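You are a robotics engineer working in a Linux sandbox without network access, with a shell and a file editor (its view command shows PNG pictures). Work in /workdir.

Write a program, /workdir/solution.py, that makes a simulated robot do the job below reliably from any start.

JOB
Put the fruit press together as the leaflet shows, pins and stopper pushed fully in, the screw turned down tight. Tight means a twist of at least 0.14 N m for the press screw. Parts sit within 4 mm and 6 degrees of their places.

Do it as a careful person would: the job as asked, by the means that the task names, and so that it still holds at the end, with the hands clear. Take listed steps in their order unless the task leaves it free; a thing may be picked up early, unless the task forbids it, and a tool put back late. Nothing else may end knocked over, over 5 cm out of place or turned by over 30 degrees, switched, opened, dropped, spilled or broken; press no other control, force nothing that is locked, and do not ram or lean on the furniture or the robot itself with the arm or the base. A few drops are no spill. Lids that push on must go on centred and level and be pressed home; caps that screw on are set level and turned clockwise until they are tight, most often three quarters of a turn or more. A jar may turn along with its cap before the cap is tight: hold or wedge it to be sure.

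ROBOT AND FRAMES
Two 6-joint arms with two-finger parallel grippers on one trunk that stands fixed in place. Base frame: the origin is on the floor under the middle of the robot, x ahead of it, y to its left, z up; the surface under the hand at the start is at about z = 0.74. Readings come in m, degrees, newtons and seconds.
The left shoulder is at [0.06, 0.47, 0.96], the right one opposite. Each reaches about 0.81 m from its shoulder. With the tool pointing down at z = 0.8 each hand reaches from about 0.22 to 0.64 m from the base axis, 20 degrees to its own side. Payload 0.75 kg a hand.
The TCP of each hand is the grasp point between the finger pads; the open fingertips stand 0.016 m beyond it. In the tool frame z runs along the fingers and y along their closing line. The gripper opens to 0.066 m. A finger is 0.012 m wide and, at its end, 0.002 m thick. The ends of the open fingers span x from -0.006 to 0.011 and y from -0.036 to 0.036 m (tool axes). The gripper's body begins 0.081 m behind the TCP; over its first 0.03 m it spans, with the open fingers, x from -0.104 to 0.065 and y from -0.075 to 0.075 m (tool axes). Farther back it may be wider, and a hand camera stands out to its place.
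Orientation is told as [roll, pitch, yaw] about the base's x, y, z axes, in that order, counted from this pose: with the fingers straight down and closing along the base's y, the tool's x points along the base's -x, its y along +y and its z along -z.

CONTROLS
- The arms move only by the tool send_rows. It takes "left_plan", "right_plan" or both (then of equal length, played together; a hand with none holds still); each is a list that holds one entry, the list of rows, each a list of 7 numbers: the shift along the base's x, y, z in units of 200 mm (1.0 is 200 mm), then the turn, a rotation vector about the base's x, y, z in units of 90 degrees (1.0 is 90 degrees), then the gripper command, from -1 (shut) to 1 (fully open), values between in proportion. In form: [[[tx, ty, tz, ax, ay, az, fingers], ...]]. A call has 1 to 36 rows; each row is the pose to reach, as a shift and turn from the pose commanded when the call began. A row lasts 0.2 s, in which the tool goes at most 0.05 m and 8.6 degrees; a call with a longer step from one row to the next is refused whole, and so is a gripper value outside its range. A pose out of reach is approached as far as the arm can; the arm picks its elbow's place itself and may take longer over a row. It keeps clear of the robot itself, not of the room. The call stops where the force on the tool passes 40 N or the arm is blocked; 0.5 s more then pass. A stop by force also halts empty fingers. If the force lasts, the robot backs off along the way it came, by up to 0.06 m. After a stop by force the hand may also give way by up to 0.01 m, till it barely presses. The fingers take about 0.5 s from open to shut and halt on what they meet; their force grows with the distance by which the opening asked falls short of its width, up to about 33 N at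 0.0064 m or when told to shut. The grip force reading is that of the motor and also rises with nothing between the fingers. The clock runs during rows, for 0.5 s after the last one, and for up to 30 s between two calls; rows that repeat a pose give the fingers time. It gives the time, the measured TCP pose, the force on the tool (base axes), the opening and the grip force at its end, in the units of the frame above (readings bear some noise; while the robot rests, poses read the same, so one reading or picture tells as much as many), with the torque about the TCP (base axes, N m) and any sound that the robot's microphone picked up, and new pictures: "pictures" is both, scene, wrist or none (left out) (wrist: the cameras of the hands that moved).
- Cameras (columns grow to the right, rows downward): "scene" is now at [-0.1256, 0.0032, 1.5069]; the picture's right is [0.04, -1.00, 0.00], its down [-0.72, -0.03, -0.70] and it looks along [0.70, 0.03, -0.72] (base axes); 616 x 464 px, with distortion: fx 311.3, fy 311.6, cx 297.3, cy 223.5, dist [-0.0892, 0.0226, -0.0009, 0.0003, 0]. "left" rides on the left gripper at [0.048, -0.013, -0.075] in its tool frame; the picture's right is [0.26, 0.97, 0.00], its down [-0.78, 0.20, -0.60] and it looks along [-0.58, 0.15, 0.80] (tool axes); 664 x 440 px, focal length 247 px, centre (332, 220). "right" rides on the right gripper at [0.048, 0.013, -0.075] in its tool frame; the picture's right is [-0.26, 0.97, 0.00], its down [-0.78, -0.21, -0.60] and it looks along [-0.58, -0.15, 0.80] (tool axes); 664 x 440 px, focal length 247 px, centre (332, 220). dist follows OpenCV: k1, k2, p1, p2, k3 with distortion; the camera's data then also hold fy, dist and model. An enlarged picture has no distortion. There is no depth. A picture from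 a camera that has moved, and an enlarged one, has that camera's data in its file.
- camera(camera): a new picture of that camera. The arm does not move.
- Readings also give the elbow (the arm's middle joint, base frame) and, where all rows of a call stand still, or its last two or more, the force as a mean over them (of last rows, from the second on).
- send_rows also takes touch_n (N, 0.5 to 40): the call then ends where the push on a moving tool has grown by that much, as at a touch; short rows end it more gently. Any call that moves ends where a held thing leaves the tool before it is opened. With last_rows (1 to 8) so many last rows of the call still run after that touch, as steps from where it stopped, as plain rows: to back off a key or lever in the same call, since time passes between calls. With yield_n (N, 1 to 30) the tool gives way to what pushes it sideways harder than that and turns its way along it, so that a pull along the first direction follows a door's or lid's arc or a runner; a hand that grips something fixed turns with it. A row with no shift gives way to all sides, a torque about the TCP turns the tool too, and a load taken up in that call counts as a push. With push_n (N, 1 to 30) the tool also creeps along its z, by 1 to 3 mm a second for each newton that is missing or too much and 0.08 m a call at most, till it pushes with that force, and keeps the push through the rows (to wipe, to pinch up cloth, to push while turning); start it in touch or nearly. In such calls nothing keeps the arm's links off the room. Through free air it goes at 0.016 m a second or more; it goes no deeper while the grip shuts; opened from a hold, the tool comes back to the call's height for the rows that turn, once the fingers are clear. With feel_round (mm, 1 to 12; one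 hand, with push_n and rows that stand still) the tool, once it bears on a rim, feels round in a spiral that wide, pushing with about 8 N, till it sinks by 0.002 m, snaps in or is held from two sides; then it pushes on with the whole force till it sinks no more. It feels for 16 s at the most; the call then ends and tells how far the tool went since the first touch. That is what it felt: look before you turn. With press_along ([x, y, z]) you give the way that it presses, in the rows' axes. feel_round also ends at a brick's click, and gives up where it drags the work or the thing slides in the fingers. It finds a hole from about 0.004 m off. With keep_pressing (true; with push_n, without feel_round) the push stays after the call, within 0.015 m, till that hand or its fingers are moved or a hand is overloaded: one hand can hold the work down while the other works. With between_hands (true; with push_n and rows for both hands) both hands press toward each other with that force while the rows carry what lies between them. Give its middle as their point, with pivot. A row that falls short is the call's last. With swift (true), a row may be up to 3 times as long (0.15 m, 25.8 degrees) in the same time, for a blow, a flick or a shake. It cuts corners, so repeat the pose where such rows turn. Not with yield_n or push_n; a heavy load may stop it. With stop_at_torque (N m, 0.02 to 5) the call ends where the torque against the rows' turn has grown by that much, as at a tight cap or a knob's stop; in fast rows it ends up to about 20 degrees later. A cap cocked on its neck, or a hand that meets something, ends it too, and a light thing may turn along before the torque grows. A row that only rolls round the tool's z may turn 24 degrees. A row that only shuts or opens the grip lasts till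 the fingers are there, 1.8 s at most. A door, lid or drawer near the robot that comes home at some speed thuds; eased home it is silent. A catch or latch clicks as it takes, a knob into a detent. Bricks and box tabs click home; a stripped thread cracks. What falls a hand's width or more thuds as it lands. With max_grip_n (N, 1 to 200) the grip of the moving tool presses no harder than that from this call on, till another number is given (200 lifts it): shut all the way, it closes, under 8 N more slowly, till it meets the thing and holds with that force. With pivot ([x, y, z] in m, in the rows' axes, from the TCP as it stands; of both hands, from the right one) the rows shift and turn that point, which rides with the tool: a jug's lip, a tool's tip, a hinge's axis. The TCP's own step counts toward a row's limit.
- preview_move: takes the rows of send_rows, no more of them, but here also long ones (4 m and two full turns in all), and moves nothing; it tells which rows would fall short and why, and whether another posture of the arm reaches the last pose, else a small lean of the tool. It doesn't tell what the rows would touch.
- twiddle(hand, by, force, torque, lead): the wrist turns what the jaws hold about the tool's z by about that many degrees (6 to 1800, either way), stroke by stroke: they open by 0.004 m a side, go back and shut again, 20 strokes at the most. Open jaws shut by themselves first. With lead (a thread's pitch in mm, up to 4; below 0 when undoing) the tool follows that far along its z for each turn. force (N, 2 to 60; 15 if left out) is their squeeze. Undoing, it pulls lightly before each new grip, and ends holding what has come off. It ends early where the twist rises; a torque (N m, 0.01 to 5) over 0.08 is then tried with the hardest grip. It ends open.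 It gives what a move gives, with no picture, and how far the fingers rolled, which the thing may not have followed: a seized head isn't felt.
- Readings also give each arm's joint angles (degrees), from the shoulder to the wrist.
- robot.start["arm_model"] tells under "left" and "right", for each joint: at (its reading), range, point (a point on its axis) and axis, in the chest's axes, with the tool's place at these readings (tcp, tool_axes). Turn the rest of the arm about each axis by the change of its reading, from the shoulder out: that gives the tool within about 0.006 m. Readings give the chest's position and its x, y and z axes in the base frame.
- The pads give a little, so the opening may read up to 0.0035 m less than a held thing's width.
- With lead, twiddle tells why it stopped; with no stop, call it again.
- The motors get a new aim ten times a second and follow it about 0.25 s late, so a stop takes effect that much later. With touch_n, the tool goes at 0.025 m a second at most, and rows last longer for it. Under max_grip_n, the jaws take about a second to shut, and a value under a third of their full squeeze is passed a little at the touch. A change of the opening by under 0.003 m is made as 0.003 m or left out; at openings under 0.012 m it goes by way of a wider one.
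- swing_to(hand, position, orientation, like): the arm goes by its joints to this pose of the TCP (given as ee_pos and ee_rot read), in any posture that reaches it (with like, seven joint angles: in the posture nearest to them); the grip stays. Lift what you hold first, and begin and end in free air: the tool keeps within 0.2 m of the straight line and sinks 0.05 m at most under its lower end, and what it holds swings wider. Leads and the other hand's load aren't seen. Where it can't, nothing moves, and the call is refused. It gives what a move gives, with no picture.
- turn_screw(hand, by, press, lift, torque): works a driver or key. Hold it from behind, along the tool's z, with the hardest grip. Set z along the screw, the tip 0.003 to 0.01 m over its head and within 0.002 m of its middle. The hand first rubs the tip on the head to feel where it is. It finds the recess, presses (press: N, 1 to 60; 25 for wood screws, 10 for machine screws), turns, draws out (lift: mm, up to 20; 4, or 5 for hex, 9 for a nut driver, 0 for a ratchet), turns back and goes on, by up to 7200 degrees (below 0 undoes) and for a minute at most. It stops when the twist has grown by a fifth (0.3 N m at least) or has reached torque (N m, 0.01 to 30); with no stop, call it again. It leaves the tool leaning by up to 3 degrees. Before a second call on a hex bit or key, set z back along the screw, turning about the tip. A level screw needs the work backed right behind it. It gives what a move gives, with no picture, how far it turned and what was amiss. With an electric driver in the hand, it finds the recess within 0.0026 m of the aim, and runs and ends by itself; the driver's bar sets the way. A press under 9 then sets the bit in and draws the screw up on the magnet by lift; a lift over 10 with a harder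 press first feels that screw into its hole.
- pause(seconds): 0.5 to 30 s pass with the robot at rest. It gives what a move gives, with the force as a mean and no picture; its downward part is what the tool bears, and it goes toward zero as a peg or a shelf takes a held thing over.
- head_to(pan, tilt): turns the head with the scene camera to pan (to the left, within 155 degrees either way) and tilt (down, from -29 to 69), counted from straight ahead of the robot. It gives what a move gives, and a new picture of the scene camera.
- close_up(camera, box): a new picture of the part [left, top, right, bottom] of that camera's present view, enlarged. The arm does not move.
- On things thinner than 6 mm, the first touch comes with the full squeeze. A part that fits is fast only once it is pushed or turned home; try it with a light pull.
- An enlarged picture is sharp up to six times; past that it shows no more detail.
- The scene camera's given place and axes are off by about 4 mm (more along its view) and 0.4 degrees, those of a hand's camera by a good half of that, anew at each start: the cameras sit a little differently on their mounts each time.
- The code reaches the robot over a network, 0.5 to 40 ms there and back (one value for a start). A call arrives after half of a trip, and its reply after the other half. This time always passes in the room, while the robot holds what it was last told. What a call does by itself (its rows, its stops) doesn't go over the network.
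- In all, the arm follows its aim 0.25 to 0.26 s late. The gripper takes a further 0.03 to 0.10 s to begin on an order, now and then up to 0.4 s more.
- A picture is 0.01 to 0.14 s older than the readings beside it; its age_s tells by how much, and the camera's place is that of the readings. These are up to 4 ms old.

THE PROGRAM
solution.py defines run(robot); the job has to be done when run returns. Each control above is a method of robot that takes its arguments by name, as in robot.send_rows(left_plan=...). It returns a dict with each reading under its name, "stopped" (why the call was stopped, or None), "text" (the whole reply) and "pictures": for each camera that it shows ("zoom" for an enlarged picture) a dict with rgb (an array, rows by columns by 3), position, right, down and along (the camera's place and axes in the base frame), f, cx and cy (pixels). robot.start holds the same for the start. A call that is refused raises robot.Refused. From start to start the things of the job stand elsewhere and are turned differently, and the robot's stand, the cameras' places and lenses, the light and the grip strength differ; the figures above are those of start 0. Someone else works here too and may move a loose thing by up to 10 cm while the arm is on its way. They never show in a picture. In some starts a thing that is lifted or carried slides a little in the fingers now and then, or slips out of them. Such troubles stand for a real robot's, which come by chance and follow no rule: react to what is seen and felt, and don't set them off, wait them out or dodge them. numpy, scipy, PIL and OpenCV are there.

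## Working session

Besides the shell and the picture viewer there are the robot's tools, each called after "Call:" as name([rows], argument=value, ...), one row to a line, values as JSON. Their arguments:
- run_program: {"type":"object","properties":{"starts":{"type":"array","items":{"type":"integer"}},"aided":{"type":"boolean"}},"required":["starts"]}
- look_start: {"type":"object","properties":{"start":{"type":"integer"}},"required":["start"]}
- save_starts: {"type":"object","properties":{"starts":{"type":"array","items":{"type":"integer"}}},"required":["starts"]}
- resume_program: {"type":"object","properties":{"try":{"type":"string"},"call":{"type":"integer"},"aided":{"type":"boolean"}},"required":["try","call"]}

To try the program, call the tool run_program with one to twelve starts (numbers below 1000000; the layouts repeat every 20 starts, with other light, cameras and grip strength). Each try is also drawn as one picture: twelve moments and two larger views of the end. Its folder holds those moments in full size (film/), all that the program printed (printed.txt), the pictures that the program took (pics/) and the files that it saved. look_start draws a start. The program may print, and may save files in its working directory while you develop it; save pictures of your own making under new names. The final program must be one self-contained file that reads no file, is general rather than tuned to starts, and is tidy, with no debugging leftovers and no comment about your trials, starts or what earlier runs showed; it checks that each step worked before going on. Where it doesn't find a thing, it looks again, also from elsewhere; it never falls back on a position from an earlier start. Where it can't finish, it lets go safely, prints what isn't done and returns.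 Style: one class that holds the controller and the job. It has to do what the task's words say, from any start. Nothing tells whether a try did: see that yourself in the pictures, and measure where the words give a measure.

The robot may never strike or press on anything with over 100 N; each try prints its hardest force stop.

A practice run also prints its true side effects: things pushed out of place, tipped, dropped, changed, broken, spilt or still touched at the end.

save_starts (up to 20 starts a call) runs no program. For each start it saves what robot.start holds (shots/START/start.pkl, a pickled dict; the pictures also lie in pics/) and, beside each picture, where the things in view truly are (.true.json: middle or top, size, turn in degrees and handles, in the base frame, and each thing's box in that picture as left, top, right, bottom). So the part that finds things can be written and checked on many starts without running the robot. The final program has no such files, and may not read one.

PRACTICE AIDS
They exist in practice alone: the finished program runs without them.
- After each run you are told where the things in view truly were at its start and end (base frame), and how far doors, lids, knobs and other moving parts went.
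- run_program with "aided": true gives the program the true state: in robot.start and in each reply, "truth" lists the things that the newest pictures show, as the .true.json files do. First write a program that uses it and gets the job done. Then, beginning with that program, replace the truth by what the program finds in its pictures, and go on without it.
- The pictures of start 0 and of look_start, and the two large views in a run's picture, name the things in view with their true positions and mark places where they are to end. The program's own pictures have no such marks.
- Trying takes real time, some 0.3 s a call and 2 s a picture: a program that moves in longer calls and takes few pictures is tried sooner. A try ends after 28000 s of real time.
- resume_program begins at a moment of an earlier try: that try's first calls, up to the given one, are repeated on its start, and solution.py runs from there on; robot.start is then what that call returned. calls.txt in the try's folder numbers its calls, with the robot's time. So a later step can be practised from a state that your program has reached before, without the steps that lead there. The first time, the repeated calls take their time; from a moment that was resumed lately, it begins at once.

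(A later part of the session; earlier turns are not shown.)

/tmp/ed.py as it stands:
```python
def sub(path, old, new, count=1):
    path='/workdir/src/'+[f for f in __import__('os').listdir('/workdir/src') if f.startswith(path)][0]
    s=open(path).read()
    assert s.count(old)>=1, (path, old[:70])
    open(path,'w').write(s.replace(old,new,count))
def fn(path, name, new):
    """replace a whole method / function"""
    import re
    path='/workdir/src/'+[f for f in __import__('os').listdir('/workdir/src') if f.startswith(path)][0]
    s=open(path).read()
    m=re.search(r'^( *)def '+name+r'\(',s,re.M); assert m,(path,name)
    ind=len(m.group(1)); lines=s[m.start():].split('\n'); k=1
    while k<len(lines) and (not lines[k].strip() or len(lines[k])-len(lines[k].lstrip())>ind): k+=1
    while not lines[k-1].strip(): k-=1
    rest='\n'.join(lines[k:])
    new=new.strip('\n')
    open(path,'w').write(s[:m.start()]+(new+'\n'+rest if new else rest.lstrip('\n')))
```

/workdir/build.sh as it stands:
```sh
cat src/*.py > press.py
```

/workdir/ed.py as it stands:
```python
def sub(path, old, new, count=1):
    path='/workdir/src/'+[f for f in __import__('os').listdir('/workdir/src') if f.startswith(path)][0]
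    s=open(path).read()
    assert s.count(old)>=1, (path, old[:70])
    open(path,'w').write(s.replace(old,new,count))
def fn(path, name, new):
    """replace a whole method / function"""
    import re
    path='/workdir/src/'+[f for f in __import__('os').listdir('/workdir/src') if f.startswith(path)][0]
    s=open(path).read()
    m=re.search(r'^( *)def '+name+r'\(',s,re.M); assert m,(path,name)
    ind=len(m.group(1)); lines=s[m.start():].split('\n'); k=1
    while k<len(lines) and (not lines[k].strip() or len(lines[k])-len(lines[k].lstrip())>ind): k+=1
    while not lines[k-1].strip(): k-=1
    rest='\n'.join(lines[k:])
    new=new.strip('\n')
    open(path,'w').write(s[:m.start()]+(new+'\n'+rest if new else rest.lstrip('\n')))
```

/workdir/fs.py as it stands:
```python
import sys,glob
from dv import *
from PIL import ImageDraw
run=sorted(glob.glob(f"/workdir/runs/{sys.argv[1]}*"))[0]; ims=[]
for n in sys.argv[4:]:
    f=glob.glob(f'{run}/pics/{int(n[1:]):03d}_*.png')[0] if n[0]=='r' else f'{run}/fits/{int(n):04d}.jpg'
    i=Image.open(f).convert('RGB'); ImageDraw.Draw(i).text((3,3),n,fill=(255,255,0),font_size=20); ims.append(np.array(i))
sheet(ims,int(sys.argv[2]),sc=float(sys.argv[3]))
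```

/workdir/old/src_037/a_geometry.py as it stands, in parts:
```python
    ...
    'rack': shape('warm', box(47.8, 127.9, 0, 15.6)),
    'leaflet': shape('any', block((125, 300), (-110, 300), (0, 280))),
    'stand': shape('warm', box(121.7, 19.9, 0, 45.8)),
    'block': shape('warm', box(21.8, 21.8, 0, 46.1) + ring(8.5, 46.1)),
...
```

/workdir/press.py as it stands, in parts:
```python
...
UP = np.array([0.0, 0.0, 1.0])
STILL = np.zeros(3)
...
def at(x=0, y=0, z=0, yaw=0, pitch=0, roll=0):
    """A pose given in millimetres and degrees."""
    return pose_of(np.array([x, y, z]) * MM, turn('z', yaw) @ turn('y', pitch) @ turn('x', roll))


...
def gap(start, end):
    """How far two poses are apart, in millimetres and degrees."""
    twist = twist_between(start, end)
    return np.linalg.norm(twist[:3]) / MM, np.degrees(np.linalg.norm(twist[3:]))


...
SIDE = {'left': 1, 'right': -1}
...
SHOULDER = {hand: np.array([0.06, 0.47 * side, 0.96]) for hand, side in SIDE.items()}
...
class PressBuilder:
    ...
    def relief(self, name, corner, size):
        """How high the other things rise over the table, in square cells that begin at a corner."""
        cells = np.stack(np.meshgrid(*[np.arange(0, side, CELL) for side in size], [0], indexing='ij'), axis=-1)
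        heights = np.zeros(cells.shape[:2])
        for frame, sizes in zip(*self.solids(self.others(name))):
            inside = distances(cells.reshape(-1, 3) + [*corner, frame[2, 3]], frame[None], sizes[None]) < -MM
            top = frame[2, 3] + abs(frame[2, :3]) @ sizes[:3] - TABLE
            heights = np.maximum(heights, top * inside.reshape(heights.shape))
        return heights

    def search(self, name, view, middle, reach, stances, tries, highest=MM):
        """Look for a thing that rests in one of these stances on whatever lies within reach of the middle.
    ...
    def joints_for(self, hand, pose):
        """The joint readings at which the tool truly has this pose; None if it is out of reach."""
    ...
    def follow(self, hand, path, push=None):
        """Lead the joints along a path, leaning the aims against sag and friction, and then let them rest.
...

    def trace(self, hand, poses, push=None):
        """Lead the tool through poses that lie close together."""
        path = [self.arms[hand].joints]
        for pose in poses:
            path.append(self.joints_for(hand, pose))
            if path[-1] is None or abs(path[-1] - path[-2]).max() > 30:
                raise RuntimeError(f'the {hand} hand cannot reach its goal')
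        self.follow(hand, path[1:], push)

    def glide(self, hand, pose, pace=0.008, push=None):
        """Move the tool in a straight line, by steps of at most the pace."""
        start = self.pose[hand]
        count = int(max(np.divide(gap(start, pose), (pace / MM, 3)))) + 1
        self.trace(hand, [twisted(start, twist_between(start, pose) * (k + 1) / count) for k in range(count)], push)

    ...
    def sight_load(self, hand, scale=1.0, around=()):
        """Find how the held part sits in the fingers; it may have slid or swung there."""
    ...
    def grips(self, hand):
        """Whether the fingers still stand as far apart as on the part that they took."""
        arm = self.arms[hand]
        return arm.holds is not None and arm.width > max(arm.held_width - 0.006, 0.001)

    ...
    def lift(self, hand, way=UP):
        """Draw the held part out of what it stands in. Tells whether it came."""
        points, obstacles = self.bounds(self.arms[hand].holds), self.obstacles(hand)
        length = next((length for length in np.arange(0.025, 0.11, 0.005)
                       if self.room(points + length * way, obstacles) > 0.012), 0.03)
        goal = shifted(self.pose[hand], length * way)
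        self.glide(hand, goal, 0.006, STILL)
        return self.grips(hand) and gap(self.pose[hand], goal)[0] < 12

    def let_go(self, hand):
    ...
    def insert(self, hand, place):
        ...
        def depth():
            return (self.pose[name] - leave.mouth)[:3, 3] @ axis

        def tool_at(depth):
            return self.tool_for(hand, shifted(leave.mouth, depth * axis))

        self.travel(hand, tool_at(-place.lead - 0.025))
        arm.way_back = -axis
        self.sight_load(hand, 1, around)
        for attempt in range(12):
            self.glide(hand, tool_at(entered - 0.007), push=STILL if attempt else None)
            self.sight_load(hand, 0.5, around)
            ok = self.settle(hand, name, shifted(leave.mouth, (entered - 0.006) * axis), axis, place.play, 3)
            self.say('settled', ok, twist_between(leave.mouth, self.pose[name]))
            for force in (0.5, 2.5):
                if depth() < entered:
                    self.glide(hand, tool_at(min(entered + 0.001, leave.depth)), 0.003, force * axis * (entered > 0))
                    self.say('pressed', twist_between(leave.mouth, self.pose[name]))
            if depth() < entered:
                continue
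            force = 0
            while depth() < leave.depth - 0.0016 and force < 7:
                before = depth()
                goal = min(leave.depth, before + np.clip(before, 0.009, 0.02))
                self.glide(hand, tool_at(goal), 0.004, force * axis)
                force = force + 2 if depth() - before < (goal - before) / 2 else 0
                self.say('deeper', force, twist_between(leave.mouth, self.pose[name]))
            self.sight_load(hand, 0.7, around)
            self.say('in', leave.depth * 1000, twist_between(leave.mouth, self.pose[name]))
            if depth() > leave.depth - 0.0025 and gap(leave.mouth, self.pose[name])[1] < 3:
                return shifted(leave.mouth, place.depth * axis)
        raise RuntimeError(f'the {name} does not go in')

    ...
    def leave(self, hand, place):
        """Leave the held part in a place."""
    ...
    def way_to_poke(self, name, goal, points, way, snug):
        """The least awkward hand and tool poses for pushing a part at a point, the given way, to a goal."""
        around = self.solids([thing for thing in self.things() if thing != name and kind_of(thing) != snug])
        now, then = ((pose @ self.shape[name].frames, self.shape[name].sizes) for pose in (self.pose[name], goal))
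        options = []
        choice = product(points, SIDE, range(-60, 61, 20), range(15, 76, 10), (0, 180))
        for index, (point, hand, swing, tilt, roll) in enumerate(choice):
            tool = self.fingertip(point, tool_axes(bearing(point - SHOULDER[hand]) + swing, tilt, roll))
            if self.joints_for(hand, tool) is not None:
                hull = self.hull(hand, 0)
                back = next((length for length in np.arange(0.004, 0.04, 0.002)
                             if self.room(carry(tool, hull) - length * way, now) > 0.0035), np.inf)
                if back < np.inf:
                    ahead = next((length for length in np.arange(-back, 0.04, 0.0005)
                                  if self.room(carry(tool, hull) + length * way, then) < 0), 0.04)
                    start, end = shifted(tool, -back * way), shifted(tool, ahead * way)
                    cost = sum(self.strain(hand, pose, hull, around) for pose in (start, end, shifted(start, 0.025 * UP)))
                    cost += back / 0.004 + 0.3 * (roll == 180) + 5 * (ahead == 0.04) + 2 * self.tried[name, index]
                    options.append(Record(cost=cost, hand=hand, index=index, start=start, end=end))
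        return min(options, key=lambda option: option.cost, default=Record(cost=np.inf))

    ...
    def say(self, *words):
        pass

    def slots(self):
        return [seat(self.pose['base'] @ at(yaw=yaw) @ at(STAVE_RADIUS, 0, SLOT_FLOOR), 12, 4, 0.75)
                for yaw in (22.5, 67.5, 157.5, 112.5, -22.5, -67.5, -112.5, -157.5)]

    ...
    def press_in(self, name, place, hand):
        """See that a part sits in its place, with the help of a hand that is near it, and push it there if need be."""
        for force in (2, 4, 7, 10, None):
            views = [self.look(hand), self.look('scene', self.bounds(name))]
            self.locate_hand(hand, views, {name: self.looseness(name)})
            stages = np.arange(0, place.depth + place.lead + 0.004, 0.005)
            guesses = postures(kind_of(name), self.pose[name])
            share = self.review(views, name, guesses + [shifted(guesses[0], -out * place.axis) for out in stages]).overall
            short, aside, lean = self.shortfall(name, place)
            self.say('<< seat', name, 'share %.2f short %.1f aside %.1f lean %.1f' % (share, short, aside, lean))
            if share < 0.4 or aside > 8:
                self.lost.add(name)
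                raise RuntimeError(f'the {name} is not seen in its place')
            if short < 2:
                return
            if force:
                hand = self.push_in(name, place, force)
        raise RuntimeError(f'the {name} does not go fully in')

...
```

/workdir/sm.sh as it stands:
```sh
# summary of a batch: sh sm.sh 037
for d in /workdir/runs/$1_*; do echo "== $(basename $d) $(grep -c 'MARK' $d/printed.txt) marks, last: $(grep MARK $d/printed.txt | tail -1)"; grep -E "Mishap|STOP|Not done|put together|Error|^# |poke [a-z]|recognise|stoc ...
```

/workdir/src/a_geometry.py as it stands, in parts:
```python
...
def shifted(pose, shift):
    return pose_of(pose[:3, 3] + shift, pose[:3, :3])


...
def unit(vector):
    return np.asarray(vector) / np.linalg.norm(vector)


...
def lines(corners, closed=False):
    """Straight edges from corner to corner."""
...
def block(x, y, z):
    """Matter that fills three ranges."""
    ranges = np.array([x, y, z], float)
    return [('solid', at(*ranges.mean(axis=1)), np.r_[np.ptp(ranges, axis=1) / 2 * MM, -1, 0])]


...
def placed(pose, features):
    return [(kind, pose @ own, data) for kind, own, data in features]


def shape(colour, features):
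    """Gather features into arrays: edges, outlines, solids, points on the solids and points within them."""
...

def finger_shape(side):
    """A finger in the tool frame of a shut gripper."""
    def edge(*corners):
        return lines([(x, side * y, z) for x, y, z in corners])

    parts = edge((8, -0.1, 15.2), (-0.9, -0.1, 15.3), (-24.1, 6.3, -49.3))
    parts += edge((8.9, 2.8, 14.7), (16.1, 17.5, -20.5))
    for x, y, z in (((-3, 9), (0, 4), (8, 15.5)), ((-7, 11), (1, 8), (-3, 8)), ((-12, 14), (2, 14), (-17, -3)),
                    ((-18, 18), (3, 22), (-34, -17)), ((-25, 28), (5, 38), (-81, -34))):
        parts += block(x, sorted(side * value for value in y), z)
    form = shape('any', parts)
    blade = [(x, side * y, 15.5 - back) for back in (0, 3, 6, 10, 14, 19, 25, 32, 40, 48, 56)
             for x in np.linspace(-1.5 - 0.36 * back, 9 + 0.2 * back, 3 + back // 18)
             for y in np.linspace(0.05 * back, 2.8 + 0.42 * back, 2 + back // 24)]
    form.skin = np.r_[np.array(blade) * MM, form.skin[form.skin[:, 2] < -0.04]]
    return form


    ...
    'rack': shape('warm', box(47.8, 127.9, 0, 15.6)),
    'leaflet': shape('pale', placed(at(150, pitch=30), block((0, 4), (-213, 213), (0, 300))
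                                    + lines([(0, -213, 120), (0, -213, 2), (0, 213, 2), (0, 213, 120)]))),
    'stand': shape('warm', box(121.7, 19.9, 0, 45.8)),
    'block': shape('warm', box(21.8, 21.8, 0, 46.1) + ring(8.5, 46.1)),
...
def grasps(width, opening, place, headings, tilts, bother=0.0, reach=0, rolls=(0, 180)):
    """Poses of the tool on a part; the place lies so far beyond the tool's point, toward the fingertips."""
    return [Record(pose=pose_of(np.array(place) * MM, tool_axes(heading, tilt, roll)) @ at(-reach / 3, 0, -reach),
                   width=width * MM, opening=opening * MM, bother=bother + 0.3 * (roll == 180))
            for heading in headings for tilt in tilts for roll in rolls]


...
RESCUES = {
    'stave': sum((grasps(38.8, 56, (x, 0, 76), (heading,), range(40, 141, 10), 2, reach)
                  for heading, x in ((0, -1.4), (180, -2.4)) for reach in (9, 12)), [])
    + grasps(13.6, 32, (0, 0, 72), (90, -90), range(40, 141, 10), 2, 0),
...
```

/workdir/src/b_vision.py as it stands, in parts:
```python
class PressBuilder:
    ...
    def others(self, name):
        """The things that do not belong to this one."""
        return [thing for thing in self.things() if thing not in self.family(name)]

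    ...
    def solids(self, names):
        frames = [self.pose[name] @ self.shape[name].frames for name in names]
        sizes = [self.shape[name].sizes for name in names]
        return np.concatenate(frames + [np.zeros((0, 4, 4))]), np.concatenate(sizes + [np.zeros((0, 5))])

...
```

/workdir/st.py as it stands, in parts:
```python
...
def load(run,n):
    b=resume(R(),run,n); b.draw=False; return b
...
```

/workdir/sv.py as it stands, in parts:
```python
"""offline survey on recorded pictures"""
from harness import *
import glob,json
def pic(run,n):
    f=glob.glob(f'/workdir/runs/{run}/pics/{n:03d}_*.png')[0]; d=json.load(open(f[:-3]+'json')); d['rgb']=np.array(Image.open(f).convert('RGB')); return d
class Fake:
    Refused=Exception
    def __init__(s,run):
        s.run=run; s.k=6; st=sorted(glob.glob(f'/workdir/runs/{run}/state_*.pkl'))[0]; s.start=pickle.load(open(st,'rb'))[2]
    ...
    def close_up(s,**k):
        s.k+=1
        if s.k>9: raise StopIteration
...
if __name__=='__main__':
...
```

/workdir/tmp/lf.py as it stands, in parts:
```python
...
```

View /workdir/tmp/m.png

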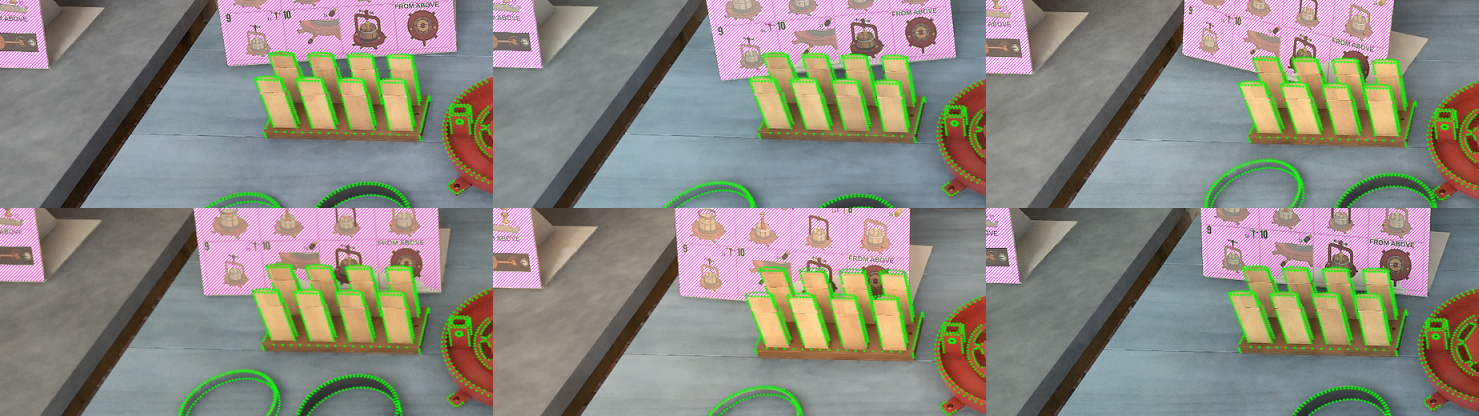

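```bash
cd /workdir; python3 - <<'E'
from ed import *
sub('a',"""    'leaflet': shape('pale', placed(at(150, pitch=30), block((0, 4), (-213, 213), (0, 300))
                                    + lines([(0, -213, 120), (0, -213, 2), (0, 213, 2), (0, 213, 120)]))),
""","""    'leaflet': leaflet_shape(),
""")
sub('a',"def finger_shape(side):",'''def leaflet_shape():
    """The card leans back, some way behind its origin."""
    parts = lines([(0, -213, 130), (0, -213, 0), (0, 0, 0), (0, 213, 0), (0, 213, 130)])
    for y in (-213, -71, 71):
        parts += block((0, 2), (y, y + 142), (0, 300))
    return shape('pale', placed(at(150, 0, 1, pitch=30), parts))


def finger_shape(side):''')
E
sh build.sh; python3 tmp/lf.py 036_start21 036_start23 036_start24 036_start25 036_start26 036_start27 037_start28 037_start29 037_start30 037_start31 037_start34 037_start36
```

```text
036_start21 leafle 0.59 (663,382) [(np.float64(0.58), array([664., 382., 740.]), np.float64(9.2)), (np.float64(0.44), array([666., 372., 740.]), np.float64(9.1))]
036_start23 leafle 0.61 (640,374) [(np.float64(0.61), array([640., 375., 740.]), np.float64(9.6)), (np.float64(0.5), array([662., 378., 740.]), np.float64(11.3))]
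036_start24 leafle 0.80 (746,557) [(np.float64(0.8), array([746., 557., 740.]), np.float64(-16.5)), (np.float64(0.58), array([738., 548., 740.]), np.float64(-19.5))]
036_start25 leafle 0.70 (635,309) [(np.float64(0.7), array([636., 310., 740.]), np.float64(10.4)), (np.float64(0.7), array([614., 302., 740.]), np.float64(9.7))]
036_start26 leafle 0.54 (605,379) [(np.float64(0.54), array([605., 379., 740.]), np.float64(-9.0)), (np.float64(0.46), array([653., 384., 740.]), np.float64(-10.2))]
036_start27 leafle 0.53 (648,-219) [(np.float64(0.52), array([732., 288., 740.]), np.float64(-10.2)), (np.float64(0.51), array([622., 368., 740.]), np.float64(-10.2))]
037_start28 leafle 0.71 (729,455) [(np.float64(0.71), array([730., 455., 740.]), np.float64(2.7)), (np.float64(0.59), array([724., 450., 740.]), np.float64(3.2))]
037_start29 leafle 0.68 (694,494) [(np.float64(0.68), array([694., 494., 740.]), np.float64(-4.0)), (np.float64(0.5), array([686., 511., 740.]), np.float64(-7.4))]
037_start30 leafle 0.57 (649,-222) [(np.float64(0.45), array([659., 455., 740.]), np.float64(-6.6)), (np.float64(0.4), array([667., 454., 740.]), np.float64(-5.7))]
037_start31 leafle 0.58 (677,445) [(np.float64(0.57), array([677., 446., 740.]), np.float64(-3.3)), (np.float64(0.43), array([673., 465., 740.]), np.float64(-7.5))]
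037_start34 leafle 0.52 (623,476) [(np.float64(0.52), array([623., 476., 740.]), np.float64(-9.5)), (np.float64(0.46), array([682., 484., 740.]), np.float64(-8.2))]
037_start36 leafle 0.65 (711,412) [(np.float64(0.67), array([712., 452., 740.]), np.float64(1.1)), (np.float64(0.65), array([711., 412., 740.]), np.float64(2.6))]
```

View /workdir/tmp/m.png

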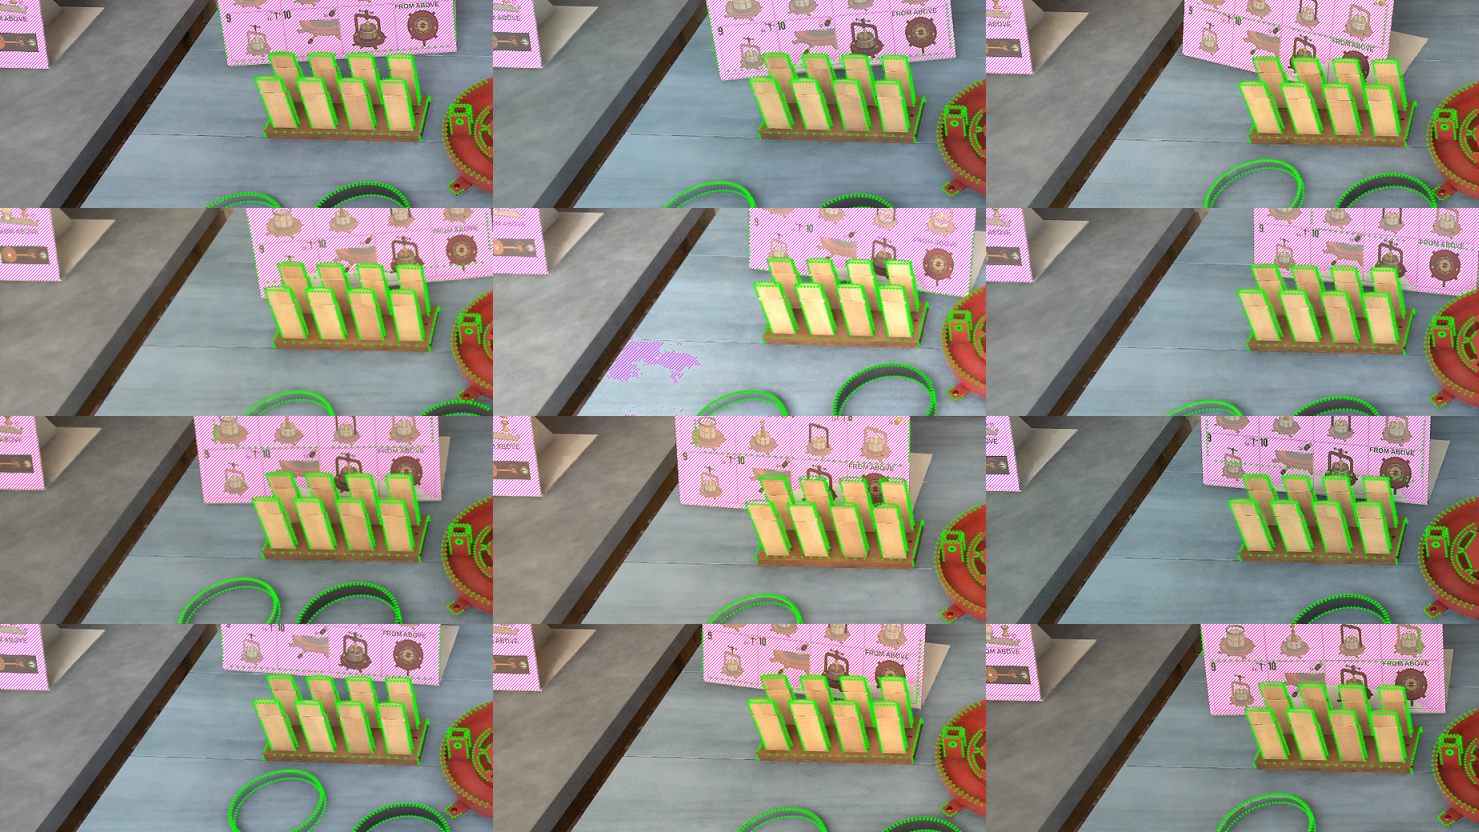

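```bash
cd /workdir; cp old/src_037/* src/; python3 - <<'E'
from ed import *
sub('a',"""    'leaflet': shape('any', block((125, 300), (-110, 300), (0, 280))),
""","""    'leaflet': shape('any', placed(at(130, pitch=30), block((0, 100), (-220, 330), (0, 300)))),
""")
sub('c',"for frame, sizes in zip(*self.solids(self.others(name))):","for frame, sizes in zip(*self.solids([thing for thing in self.others(name) if thing != 'leaflet'])):")
fn('d','trace','''
    def trace(self, hand, poses, push=None):
        """Lead the tool through poses that lie close together, as near to each as the arm gets."""
        path = [self.arms[hand].joints]
        for pose in poses:
            inward = unit(SHOULDER[hand] - pose[:3, 3])
            options = (self.joints_for(hand, shifted(pose, back * inward)) for back in np.arange(0, 0.03, 0.001))
            path.append(next((joints for joints in options if joints is not None and joints[2] > min(21, path[-1][2])
                              and abs(joints - path[-1]).max() < 30), path[-1]))
        self.follow(hand, path[1:], push)
''')
sub('f',"""        goal = shifted(self.pose[hand], length * way)
        self.glide(hand, goal, 0.006, STILL)
        return self.grips(hand) and gap(self.pose[hand], goal)[0] < 12
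""","""        goal = shifted(self.pose[hand], length * way)
        self.glide(hand, goal, 0.006, STILL)
        return self.grips(hand) and (goal - self.pose[hand])[:3, 3] @ way < 0.012
""")
sub('g',"(22.5, 67.5, 157.5, 112.5, -22.5, -67.5, -112.5, -157.5)","(22.5, 67.5, 157.5, 112.5, -67.5, -22.5, -112.5, -157.5)")
sub('f',"for force in (0.5, 2.5):","for force in (0, 1, 2.5):")
sub('f',"""            self.sight_load(hand, 0.7, around)
            self.say('in',""","""            if depth() > leave.depth + 0.0015 and leave.depth < place.depth - 0.003:
                self.glide(hand, tool_at(leave.depth + 0.0005), 0.002, STILL)
            self.sight_load(hand, 0.7, around)
            self.say('in',""")
sub('f',"""        choice = product(points, SIDE, range(-60, 61, 20), range(15, 76, 10), (0, 180))
        for index, (point, hand, swing, tilt, roll) in enumerate(choice):""","""        choice = product(points, SIDE, range(-60, 61, 20), range(15, 76, 10), (0, 180))
        for index, (point, hand, swing, tilt, roll) in enumerate(choice):""")
sub('f',"cost += back / 0.004 + 0.3 * (roll == 180) + 5 * (ahead == 0.04) + 2 * self.tried[name, index]",
"""cost += back / 0.004 + 0.3 * (roll == 180) + 5 * (ahead == 0.04) + 2 * self.tried[name, index]
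                    cost += (point[2] - min(other[2] for other in points)) / 0.004""")
sub('a',"""    'stave': sum((grasps(38.8, 56, (x, 0, 76), (heading,), range(40, 141, 10), 2, reach)
                  for heading, x in ((0, -1.4), (180, -2.4)) for reach in (9, 12)), [])""",
"""    'stave': sum((grasps(38.8, 56, (x, 0, z), (heading,), range(40, 141, 10), 2 + (76 - z) / 20, reach)
                  for heading, x in ((0, -1.4), (180, -2.4)) for reach in (9, 12) for z in (76, 48, 20)), [])""")
sub('g',"if short < 2:\n                return","if short < 2.8 if place.axis @ UP < -0.5 else short < 1.5:\n                return")
E
sh build.sh
python3 -c "import press"
```

```text
(no output)
```

Call:
run_program(starts=[40,41,43,44])

```text
start 40: the program ran to its end; ended at 1149 s after 644 calls; force stops 0; side effects: none; picture: runs/038_start40/film.png
truly, at the start (base frame, m): basket stave middle [0.6, 0.441, 0.801], turned -90.0 degrees; basket stave middle [0.6, 0.377, 0.801], turned -90.0 degrees; basket stave middle [0.6, 0.313, 0.801], turned -90.0 degrees; basket stave middle [0.6, 0.249, 0.801], turned -90.0 degrees; basket stave middle [0.66, 0.441, 0.801], turned -90.0 degrees; basket stave middle [0.66, 0.377, 0.801], turned -90.0 degrees; basket stave middle [0.66, 0.313, 0.801], turned -90.0 degrees; basket stave middle [0.66, 0.249, 0.801], turned -90.0 degrees; wide black hoop middle [0.382, 0.277, 0.753], turned -82.0 degrees; narrow bright hoop middle [0.384, 0.468, 0.748], turned -107.0 degrees; press plunger middle [0.36, -0.065, 0.807], turned -67.0 degrees; thrust cap middle [0.468, -0.287, 0.75], turned -117.0 degrees; press yoke middle [0.565, -0.385, 0.856], turned 0.0 degrees; yoke pin middle [0.601, -0.213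, 0.761], turned -90.0 degrees; yoke pin middle [0.601, -0.255, 0.761], turned -90.0 degrees; spout stopper middle [0.601, -0.297, 0.761], turned -90.0 degrees
truly, at the end (base frame, m): basket stave middle [0.528, 0.073, 0.821], turned 66.0 degrees; basket stave middle [0.562, -0.006, 0.821], turned 157.0 degrees; basket stave middle [0.642, 0.073, 0.821], turned -67.0 degrees; basket stave middle [0.562, 0.107, 0.821], turned 23.0 degrees; basket stave middle [0.529, 0.027, 0.821], turned 112.0 degrees; basket stave middle [0.609, 0.107, 0.822], turned -23.0 degrees; basket stave middle [0.642, 0.027, 0.822], turned -112.0 degrees; basket stave middle [0.608, -0.006, 0.821], turned -158.0 degrees; wide black hoop middle [0.585, 0.05, 0.789], turned 98.0 degrees; narrow bright hoop middle [0.585, 0.051, 0.86], turned 147.0 degrees; press plunger middle [0.587, 0.052, 0.843], turned -126.0 degrees; thrust cap middle [0.586, 0.053, 0.909], turned -42.0 degrees; press yoke middle [0.586, 0.05, 0.876], turned 90.0 degrees; yoke pin middle [0.572, -0.048, 0.799], turned -90.0 degrees; yoke pin middle [0.592, -0.267, 0.761], turned -158.0 degrees; spout stopper middle [0.601, -0.298, 0.761], turned -82.0 degrees
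ot [ 0.32 -0.    0.75] [1. 0. 0.] 2.429 1.396
606   sight pin 1 all 0.66 part 0.76/107 hand [ 0.6  0.6 -0.3  0.1  0.1 -0.2] part [ 0.4 -0.1 -0.4  0.   0.  -0.1] w 38.1
Mishap: the fingers have missed the pin 1.
== MARK mishap 611 t 1069.9
615 glance leaflet 0.00/0
616 stock pin 1 0.798 58.107
== MARK ready 616 t 1075.7
619 glance leaflet 0.00/0
619 spot [ 0.32 -0.    0.75] [1. 0. 0.] 2.637 1.396
622   sight pin 1 all 0.55 part 0.69/102 hand [ 0.6  0.1 -0.7  0.1 -0.1  0.1] part [-0.4  0.2  0.6  0.7  0.3  0.6] w 38.1
Mishap: the fingers have missed the pin 1.
== MARK mishap 627 t 1107.2
631 glance leaflet 0.00/0
632 stock pin 1 0.779 58.225
== MARK ready 632 t 1113.1
635 glance leaflet 0.00/0
635 spot [ 0.32 -0.    0.75] [1. 0. 0.] 2.582 1.396
638   sight pin 1 all 0.62 part 0.72/101 hand [ 0.7  0.8 -0.2  0.   0.1 -0.1] part [ 0.9 -0.2 -0.7  0.5  0.2 -0.2] w 38.1
Mishap: the fingers have missed the pin 1.
== MARK mishap 643 t 1142.5
Not done: pin 1, screw, stopper, tightening the screw

start 41: the program ran to its end; ended at 1373 s after 774 calls; force stops 0; side effects: none; picture: runs/038_start41/film.png
truly, at the start (base frame, m): basket stave middle [0.6, 0.441, 0.801], turned -90.0 degrees; basket stave middle [0.6, 0.377, 0.801], turned -90.0 degrees; basket stave middle [0.6, 0.313, 0.801], turned -90.0 degrees; basket stave middle [0.6, 0.249, 0.801], turned -90.0 degrees; basket stave middle [0.66, 0.441, 0.801], turned -90.0 degrees; basket stave middle [0.66, 0.377, 0.801], turned -90.0 degrees; basket stave middle [0.66, 0.313, 0.801], turned -90.0 degrees; basket stave middle [0.66, 0.249, 0.801], turned -90.0 degrees; wide black hoop middle [0.403, 0.271, 0.753], turned -79.0 degrees; narrow bright hoop middle [0.389, 0.448, 0.748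], turned -86.0 degrees; press plunger middle [0.443, -0.168, 0.807], turned -73.0 degrees; thrust cap middle [0.536, -0.295, 0.75], turned -85.0 degrees; press yoke middle [0.565, -0.385, 0.856], turned 0.0 degrees; yoke pin middle [0.601, -0.213, 0.761], turned -90.0 degrees; yoke pin middle [0.601, -0.255, 0.761], turned -90.0 degrees; spout stopper middle [0.601, -0.297, 0.761], turned -90.0 degrees
truly, at the end (base frame, m): basket stave middle [0.529, 0.073, 0.821], turned 67.0 degrees; basket stave middle [0.562, -0.007, 0.821], turned 157.0 degrees; basket stave middle [0.641, 0.074, 0.822], turned -67.0 degrees; basket stave middle [0.562, 0.106, 0.821], turned 23.0 degrees; basket stave middle [0.529, 0.026, 0.822], turned 112.0 degrees; basket stave middle [0.608, 0.107, 0.821], turned -22.0 degrees; basket stave middle [0.642, 0.026, 0.821], turned -113.0 degrees; basket stave middle [0.608, -0.007, 0.821], turned -157.0 degrees; wide black hoop middle [0.586, 0.05, 0.789], turned 100.0 degrees; narrow bright hoop middle [0.585, 0.05, 0.86], turned 78.0 degrees; press plunger middle [0.584, 0.047, 0.843], turned -16.0 degrees; thrust cap middle [0.585, 0.047, 0.909], turned -27.0 degrees; press yoke middle [0.585, 0.05, 0.876], turned 90.0 degrees; yoke pin middle [0.572, -0.048, 0.799], turned -90.0 degrees; yoke pin middle [0.554, 0.144, 0.785], turned -57.0 degrees; spout stopper middle [0.601, -0.297, 0.761], turned -90.0 degrees
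 -0.73]
767 match pin 1 0.507 [ 0.55 -0.21  0.78] [ 0.54 -0.5  -0.68]
768 recognise pin 1 0.453 22.784 [ 0.55 -0.21  0.78] [ 0.53 -0.49 -0.69]
769 match pin 1 0.127 [0.62 0.01 0.87] [-0.02  1.   -0.01]
769 match pin 1 0.0 [0.71 0.08 0.79] [-0. -1.  0.]
769 match pin 1 0.0 [0.72 0.02 0.76] [-0.71  0.    0.71]
769 match pin 1 0.0 [0.7  0.02 0.78] [-0.71  0.    0.71]
770 match pin 1 0.471 [0.64 0.28 0.77] [ 0.22 -0.98 -0.05]
771 recognise pin 1 0.215 11.71 [0.64 0.28 0.77] [ 0.19 -0.98 -0.08]
771 match pin 1 0.47 [0.64 0.26 0.76] [ 0.21  0.98 -0.01]
772 recognise pin 1 0.305 17.473 [0.64 0.26 0.76] [0.21 0.98 0.01]
772 match pin 1 0.512 [0.64 0.32 0.76] [-0.23  0.92  0.31]
773 recognise pin 1 0.298 16.237 [0.65 0.32 0.76] [-0.24  0.93  0.29]
773 match pin 1 0.431 [0.56 0.31 0.75] [0.68 0.01 0.74]
774 recognise pin 1 0.249 13.685 [0.56 0.31 0.75] [0.65 0.   0.76]
Mishap: the left hand cannot reach its goal.
== MARK mishap 774 t 1094.2
Not done: pin 1, screw, stopper, tightening the screw

start 43: the program ran to its end; ended at 1875 s after 1175 calls; force stops 9, the hardest at 40 N; side effects: none; picture: runs/038_start43/film.png
truly, at the start (base frame, m): basket stave middle [0.6, 0.441, 0.801], turned -90.0 degrees; basket stave middle [0.6, 0.377, 0.801], turned -90.0 degrees; basket stave middle [0.6, 0.313, 0.801], turned -90.0 degrees; basket stave middle [0.6, 0.249, 0.801], turned -90.0 degrees; basket stave middle [0.66, 0.441, 0.801], turned -90.0 degrees; basket stave middle [0.66, 0.377, 0.801], turned -90.0 degrees; basket stave middle [0.66, 0.313, 0.801], turned -90.0 degrees; basket stave middle [0.66, 0.249, 0.801], turned -90.0 degrees; wide black hoop middle [0.383, 0.272, 0.753], turned -95.0 degrees; narrow bright hoop middle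 [0.411, 0.489, 0.748], turned -72.0 degrees; press plunger middle [0.389, -0.122, 0.807], turned -84.0 degrees; thrust cap middle [0.433, -0.251, 0.75], turned -109.0 degrees; press yoke middle [0.565, -0.385, 0.856], turned 0.0 degrees; yoke pin middle [0.601, -0.213, 0.761], turned -90.0 degrees; yoke pin middle [0.601, -0.255, 0.761], turned -90.0 degrees; spout stopper middle [0.601, -0.297, 0.761], turned -90.0 degrees
truly, at the end (base frame, m): basket stave middle [0.561, -0.006, 0.822], turned 158.0 degrees; basket stave middle [0.527, 0.074, 0.822], turned 68.0 degrees; basket stave middle [0.529, 0.027, 0.821], turned 114.0 degrees; basket stave middle [0.641, 0.074, 0.821], turned -68.0 degrees; basket stave middle [0.608, 0.106, 0.822], turned -24.0 degrees; basket stave middle [0.562, 0.107, 0.822], turned 22.0 degrees; basket stave middle [0.641, 0.027, 0.822], turned -113.0 degrees; basket stave middle [0.607, -0.006, 0.822], turned -158.0 degrees; wide black hoop middle [0.584, 0.051, 0.789], turned 98.0 degrees; narrow bright hoop middle [0.584, 0.052, 0.86], turned -175.0 degrees; press plunger middle [0.586, 0.05, 0.843], turned -55.0 degrees; thrust cap middle [0.586, 0.05, 0.909], turned -8.0 degrees; press yoke middle [0.585, 0.05, 0.876], turned 90.0 degrees; yoke pin middle [0.572, -0.048, 0.799], turned -91.0 degrees; yoke pin middle [0.572, 0.148, 0.799], turned -91.0 degrees; spout stopper middle [0.601, -0.297, 0.761], turned -90.0 degrees
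rt 0.70/147 hand [-3.1 -0.3  0.4  0.  -0.1 -0.1] part [ 5.  -0.3 -0.8 -0.  -2.3  0.4] w 36.3
# 1153 STOP stopped in row 6 (right hand): the force on the tool passed its limit at 40 N (the readings are from after the stop); the commanded pose is now the measured one
Mishap: the screw has not come along.
== MARK mishap 1155 t 1833.7
1160 glance screw 0.53/166 pin 0 0.57/40 pin 1 0.57/59 leaflet 0.00/0
1161 stock screw 0.605 106.34
== MARK ready 1161 t 1844.5
1164 glance plunger 0.57/27 screw 0.59/167 leaflet 0.00/0
1164 >> screw right 2.281 [-3.88 -1.41 67.28] [ 0.88  0.32 -0.34] 0.5
1168   sight screw all 0.59 part 0.67/128 hand [-2.  -0.4 -0.1  0.2 -0.2 -0.1] part [ 5.7 -0.1 -3.5  0.5 -0.8  0.5] w 36.3
# 1171 STOP stopped in row 5 (right hand): the force on the tool passed its limit at 40 N (the readings are from after the stop); the commanded pose is now the measured one
Mishap: the screw has not come along.
== MARK mishap 1173 t 1866.0
Not done: screw, stopper, tightening the screw

start 44: the program ran to its end; ended at 1288 s after 599 calls; force stops 4, the hardest at 40 N; side effects: none; picture: runs/038_start44/film.png
truly, at the start (base frame, m): basket stave middle [0.6, 0.441, 0.801], turned -90.0 degrees; basket stave middle [0.6, 0.377, 0.801], turned -90.0 degrees; basket stave middle [0.6, 0.313, 0.801], turned -90.0 degrees; basket stave middle [0.6, 0.249, 0.801], turned -90.0 degrees; basket stave middle [0.66, 0.441, 0.801], turned -90.0 degrees; basket stave middle [0.66, 0.377, 0.801], turned -90.0 degrees; basket stave middle [0.66, 0.313, 0.801], turned -90.0 degrees; basket stave middle [0.66, 0.249, 0.801], turned -90.0 degrees; wide black hoop middle [0.431, 0.22, 0.753], turned -107.0 degrees; narrow bright hoop middle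 [0.467, 0.423, 0.748], turned -96.0 degrees; press plunger middle [0.457, -0.114, 0.807], turned -116.0 degrees; thrust cap middle [0.498, -0.301, 0.75], turned -96.0 degrees; press yoke middle [0.565, -0.385, 0.856], turned 0.0 degrees; yoke pin middle [0.601, -0.213, 0.761], turned -90.0 degrees; yoke pin middle [0.601, -0.255, 0.761], turned -90.0 degrees; spout stopper middle [0.601, -0.297, 0.761], turned -90.0 degrees
truly, at the end (base frame, m): basket stave middle [0.562, -0.006, 0.821], turned 157.0 degrees; basket stave middle [0.528, 0.073, 0.821], turned 68.0 degrees; basket stave middle [0.529, 0.026, 0.822], turned 113.0 degrees; basket stave middle [0.642, 0.074, 0.821], turned -67.0 degrees; basket stave middle [0.608, 0.105, 0.822], turned -21.0 degrees; basket stave middle [0.562, 0.107, 0.821], turned 22.0 degrees; basket stave middle [0.641, 0.026, 0.822], turned -113.0 degrees; basket stave middle [0.608, -0.006, 0.821], turned -158.0 degrees; wide black hoop middle [0.585, 0.049, 0.789], turned -48.0 degrees; narrow bright hoop middle [0.584, 0.051, 0.86], turned 127.0 degrees; press plunger middle [0.585, 0.052, 0.843], turned -101.0 degrees; thrust cap middle [0.585, 0.051, 0.909], turned 23.0 degrees; press yoke middle [0.458, 0.158, 0.848], turned 63.0 degrees; yoke pin middle [0.601, -0.213, 0.761], turned -90.0 degrees; yoke pin middle [0.601, -0.255, 0.761], turned -90.0 degrees; spout stopper middle [0.601, -0.297, 0.761], turned -90.0 degrees
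mishap 590 t 906.7
593 glance plunger 0.58/24 yoke 0.00/0 leaflet 0.00/0
594 stock yoke 0.0 103.825
595 recognise yoke 0.0 0.0 [0. 0. 0.] [0. 0. 1.]
596 match yoke 0.206 [0.63 0.11 0.84] [-0.94 -0.34 -0.01]
596 match yoke 0.206 [ 0.57 -0.04  0.88] [-0.48  0.88 -0.  ]
596 match yoke 0.214 [ 0.44 -0.04  0.79] [-0.3   0.67  0.67]
596 match yoke 0.196 [ 0.42 -0.05  0.8 ] [0.09 0.89 0.45]
598 match yoke 0.239 [ 0.67 -0.02  0.78] [-0.65  0.76  0.04]
598 match yoke 0.236 [0.7  0.01 0.78] [-0.88  0.48  0.06]
598 match yoke 0.231 [ 0.66 -0.02  0.77] [-0.46  0.89  0.02]
598 match yoke 0.216 [ 0.65 -0.01  0.78] [-0.48  0.88  0.05]
599 match yoke 0.126 [0.46 0.37 0.78] [ 0.24 -0.97 -0.04]
599 match yoke 0.111 [0.46 0.37 0.76] [ 0.25 -0.97  0.06]
599 match yoke 0.152 [0.43 0.36 0.79] [ 0.28 -0.96  0.04]
599 match yoke 0.112 [0.45 0.36 0.78] [ 0.25 -0.97  0.03]
Mishap: the left hand cannot reach its goal.
== MARK mishap 599 t 906.7
Not done: yoke, pin 0, pin 1, screw, stopper, tightening the screw
```

```bash
cd /workdir; sh sm.sh 038 150 14; echo; awk '/MARK pin 0/{f=1} f' runs/038_start40/printed.txt | head -40 | cut -c1-190
```

```text
== 038_start40 38 marks, last: == MARK mishap 643 t 1142.5
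# 3 right hand out of reach, approached as far as the arm can: row 5 (row 5: joint 5 at its end (1 is at the shoulder); short by 0.004 m and 0.0 degre
# 282 heard: thud
318 stock stave 5 0.854 38.005
381 stock plunger 0.667 33.0
449 stock pin 0 0.61 50.619
# 458 STOP stopped in row 4 (right hand): the held thing left the tool; the commanded pose is now the measured one
Mishap: the right arm was stopped on its way.
466 stock stopper 0.3 59.528
467 recognise stopper 0.689 43.703 [ 0.57 -0.31  0.76] [ 0.99  0.11 -0.01]
468 stock pin 1 0.0 60.0
469 recognise pin 1 0.305 18.804 [ 0.57 -0.26  0.77] [ 1.   -0.03  0.01]
471 recognise pin 1 0.83 51.025 [ 0.58 -0.25  0.76] [ 0.38 -0.93 -0.  ]
Mishap: the fingers have missed the pin 1.
487 stock pin 1 0.799 58.224
== 038_start41 30 marks, last: == MARK mishap 774 t 1094.2
# 3 right hand out of reach, approached as far as the arm can: row 5 (row 5: joint 5 at its end (1 is at the shoulder); short by 0.01 m and 0.0 degree
# 284 heard: thud
292 stock stave 0 0.818 74.048
293 stock stave 6 0.811 76.406
294 poke stave 6 2.772 left [ 0.55 -0.44 -0.71] 21.5
305 poke stave 0 5.362 left [ 0.4  -0.14 -0.91] 13.0
403 stock plunger 0.765 31.0
469 stock pin 0 0.795 50.552
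Mishap: the pin 1 does not go fully in.
Mishap: the pin 1 is not where it was.
602 stock pin 1 0.757 50.549
Mishap: the pin 1 has not come along.
619 stock pin 1 0.353 50.43
620 recognise pin 1 0.619 35.381 [0.53 0.14 0.8 ] [ 0.99 -0.08  0.11]
== 038_start43 37 marks, last: == MARK mishap 1173 t 1866.0
# 3 right hand out of reach, approached as far as the arm can: row 6 (row 6: joint 5 at its end (1 is at the shoulder); short by 0.005 m and 0.0 degre
Mishap: the stave 2 does not go in.
Mishap: the stave 2 does not go in.
622 stock stave 3 0.883 70.161
623 stock stave 7 0.82 62.458
624 stock stave 2 0.906 86.263
655 poke stave 7 2.0 right [ 0.46  0.78 -0.42] 23.0
664 poke stave 3 4.187 left [ 0.28 -0.86 -0.42] 24.0
705 stock stave 0 0.692 58.708
706 stock stave 1 0.812 74.201
707 stock stave 3 0.803 63.017
708 stock stave 5 0.767 83.0
709 stock stave 6 0.701 53.931
710 stock stave 7 0.847 55.92
== 038_start44 25 marks, last: == MARK mishap 599 t 906.7
# 3 right hand out of reach, approached as far as the arm can: row 6 (row 6: joint 5 at its end (1 is at the shoulder); short by 0.004 m and 0.0 degre
250 stock stave 3 0.925 55.475
251 poke stave 3 4.357 left [ 0.28 -0.86 -0.42] 23.5
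290 stock stave 1 0.826 73.3
291 stock stave 6 0.826 71.821
292 poke stave 6 2.676 left [ 0.56 -0.43 -0.71] 21.0
301 poke stave 1 5.457 left [ 0.29 -0.5  -0.82] 21.0
336 stock stave 2 0.881 59.993
337 poke stave 2 3.722 left [ 0.12 -0.81 -0.57] 20.5
Mishap: the yoke does not go in.
Mishap: the right arm has no free way.
# 541 STOP stopped in row 14 (right hand): the force on the tool passed its limit at 40 N (the readings are from after the stop); the commanded pose i
Mishap: the right arm was stopped on its way.
# 542 STOP stopped in row 5 (right hand): the force on the tool passed its limit at 40 N (the readings are from after the stop); the commanded pose is

== MARK pin 0 444 t 700.8
448 glance cap 0.58/42 pin 0 0.49/53 leaflet 0.00/0
449 stock pin 0 0.61 50.619
449 spot [ 0.32 -0.    0.75] [1. 0. 0.] 0.836 1.396
452   sight pin 1 all 0.63 part 0.80/110 hand [ 1.4  0.1 -1.4  0.   0.   0.1] part [ 0.2 -0.6 -0.7 -0.  -0.1  0.3] w 37.8
457   sight pin 1 all 0.61 part 0.77/79 hand [ 0.1  0.3 -0.2  0.1 -0.2  0. ] part [ 0.5 -0.  -0.1 -0.2 -0.2  0.1] w 16.8
# 458 STOP stopped in row 4 (right hand): the held thing left the tool; the commanded pose is now the measured one
Mishap: the right arm was stopped on its way.
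== MARK mishap 458 t 737.6
465 glance cap 0.58/42 pin 1 0.00/75 stopper 0.35/71 leaflet 0.00/0
466 stock stopper 0.3 59.528
467 recognise stopper 0.689 43.703 [ 0.57 -0.31  0.76] [ 0.99  0.11 -0.01]
468 stock pin 1 0.0 60.0
469 recognise pin 1 0.305 18.804 [ 0.57 -0.26  0.77] [ 1.   -0.03  0.01]
470 match pin 1 0.643 [ 0.58 -0.25  0.76] [ 0.45 -0.9   0.01]
471 recognise pin 1 0.83 51.025 [ 0.58 -0.25  0.76] [ 0.38 -0.93 -0.  ]
== MARK ready 471 t 748.8
474 glance cap 0.54/42 leaflet 0.00/0
474 spot [ 0.32 -0.    0.75] [1. 0. 0.] 0.945 1.396
477   sight pin 1 all 0.66 part 0.73/108 hand [ 0.8  1.3 -0.6  0.2  0.  -0.1] part [ 1.9 -0.8 -2.1 -0.2 -0.1 -0.6] w 38.1
Mishap: the fingers have missed the pin 1.
== MARK mishap 482 t 782.1
486 glance cap 0.53/42 leaflet 0.00/0
487 stock pin 1 0.799 58.224
== MARK ready 487 t 787.9
490 glance cap 0.57/42 leaflet 0.00/0
490 spot [ 0.32 -0.    0.75] [1. 0. 0.] 1.651 1.396
493   sight pin 1 all 0.59 part 0.70/100 hand [ 1.7  0.7 -1.1  0.  -0.3  0.2] part [-0.5  0.2  0.3  0.2  0.1  0.6] w 38.1
Mishap: the fingers have missed the pin 1.
== MARK mishap 498 t 815.5
502 glance cap 0.54/42 leaflet 0.00/0
503 stock pin 1 0.779 58.315
== MARK ready 503 t 821.8
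506 glance cap 0.58/42 leaflet 0.00/0
506 spot [ 0.32 -0.    0.75] [1. 0. 0.] 1.604 1.396
509   sight pin 1 all 0.60 part 0.64/96 hand [ 1.   0.6 -1.2 -0.1 -0.2  0.1] part [-0.4  0.3  0.2  1.4  0.6  0.9] w 38.1
Mishap: the fingers have missed the pin 1.
== MARK mishap 514 t 851.3
518 glance cap 0.54/42 leaflet 0.00/0
519 stock pin 1 0.782 58.43
```

```bash
cd /workdir; cat > lg.py <<'E'
"""print call texts compactly: lg.py RUN from to"""
import sys,pickle,re
run,a,b=sys.argv[1],int(sys.argv[2]),int(sys.argv[3])
for n,k,t in pickle.load(open(f'/workdir/runs/{run}/log.pkl','rb')):
    if a<=n<=b and k not in('camera','close_up'):
        h=sys.argv[4] if len(sys.argv)>4 else 'right'
        g=lambda key:(re.search(h+'_'+key+r': (.*)',t) or [0,''])[1]
        print(n,g('ee_pos'),g('ee_rot'),'F',g('ft_force'),'w',g('gripper_width'),g('finger_force'),g('joint angles') if len(sys.argv)>5 else '')
E
python3 lg.py 038_start40 450 482; python3 fs.py 038_start40 3 .8 471 476 477 492 493 487
```

```text
450 [0.5835, -0.2492, 0.8096] [-1.5, -4.0, 3.8] F [5.8, 3.2, -1.2] w 0.0378 0.0 
453 [0.5925, -0.2491, 0.7698] [-1.5, -3.9, 4.1] F [8.4, 4.0, -0.9] w 0.0378 0.0 
454 [0.5923, -0.2492, 0.7694] [-1.3, -3.8, 4.0] F [2.0, 1.5, 0.6] w 0.0168 24.1 
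455 [0.5933, -0.2486, 0.7956] [-1.3, -4.0, 4.0] F [0.1, 0.1, -2.1] w 0.0168 24.0 
458 [0.5944, -0.2478, 0.8815] [-1.1, -4.3, 3.9] F [-0.4, -0.2, 0.3] w 0.0 18.8 
459 [0.5945, -0.248, 0.9075] [-1.1, -4.5, 3.7] F [-6.8, -3.4, -1.6] w 0.0 18.4 
460 [0.5946, -0.248, 0.9076] [-1.1, -4.5, 3.7] F [-10.1, -4.2, -1.3] w 0.024 0.1 
461 [0.5548, -0.2477, 0.914] [-1.1, -4.3, 4.1] F [-3.3, -1.1, -2.1] w 0.024 0.0 
462 [0.2462, -0.5651, 1.1164] [-4.3, -1.7, 2.8] F [0.1, -0.3, -0.8] w 0.024 0.1 
475 [0.5853, -0.2405, 0.8094] [3.0, -11.6, -63.7] F [-0.3, 0.6, -1.0] w 0.0381 0.0 
478 [0.5904, -0.2466, 0.7795] [3.4, -11.8, -64.1] F [-8.2, -4.0, 2.2] w 0.0381 0.2 
479 [0.5904, -0.2468, 0.7776] [3.3, -11.7, -64.1] F [-11.0, -4.9, 1.6] w 0.0381 0.2 
480 [0.5906, -0.2468, 0.7777] [3.3, -11.8, -64.0] F [-9.8, -4.2, 1.9] w 0.0378 0.0 
481 [0.5912, -0.2467, 0.7777] [3.5, -11.8, -64.3] F [-11.7, -4.9, 2.7] w 0.0378 0.0 
482 [0.5897, -0.2411, 0.8178] [4.0, -11.6, -64.4] F [-1.2, -0.2, -0.3] w 0.0381 0.1 
```

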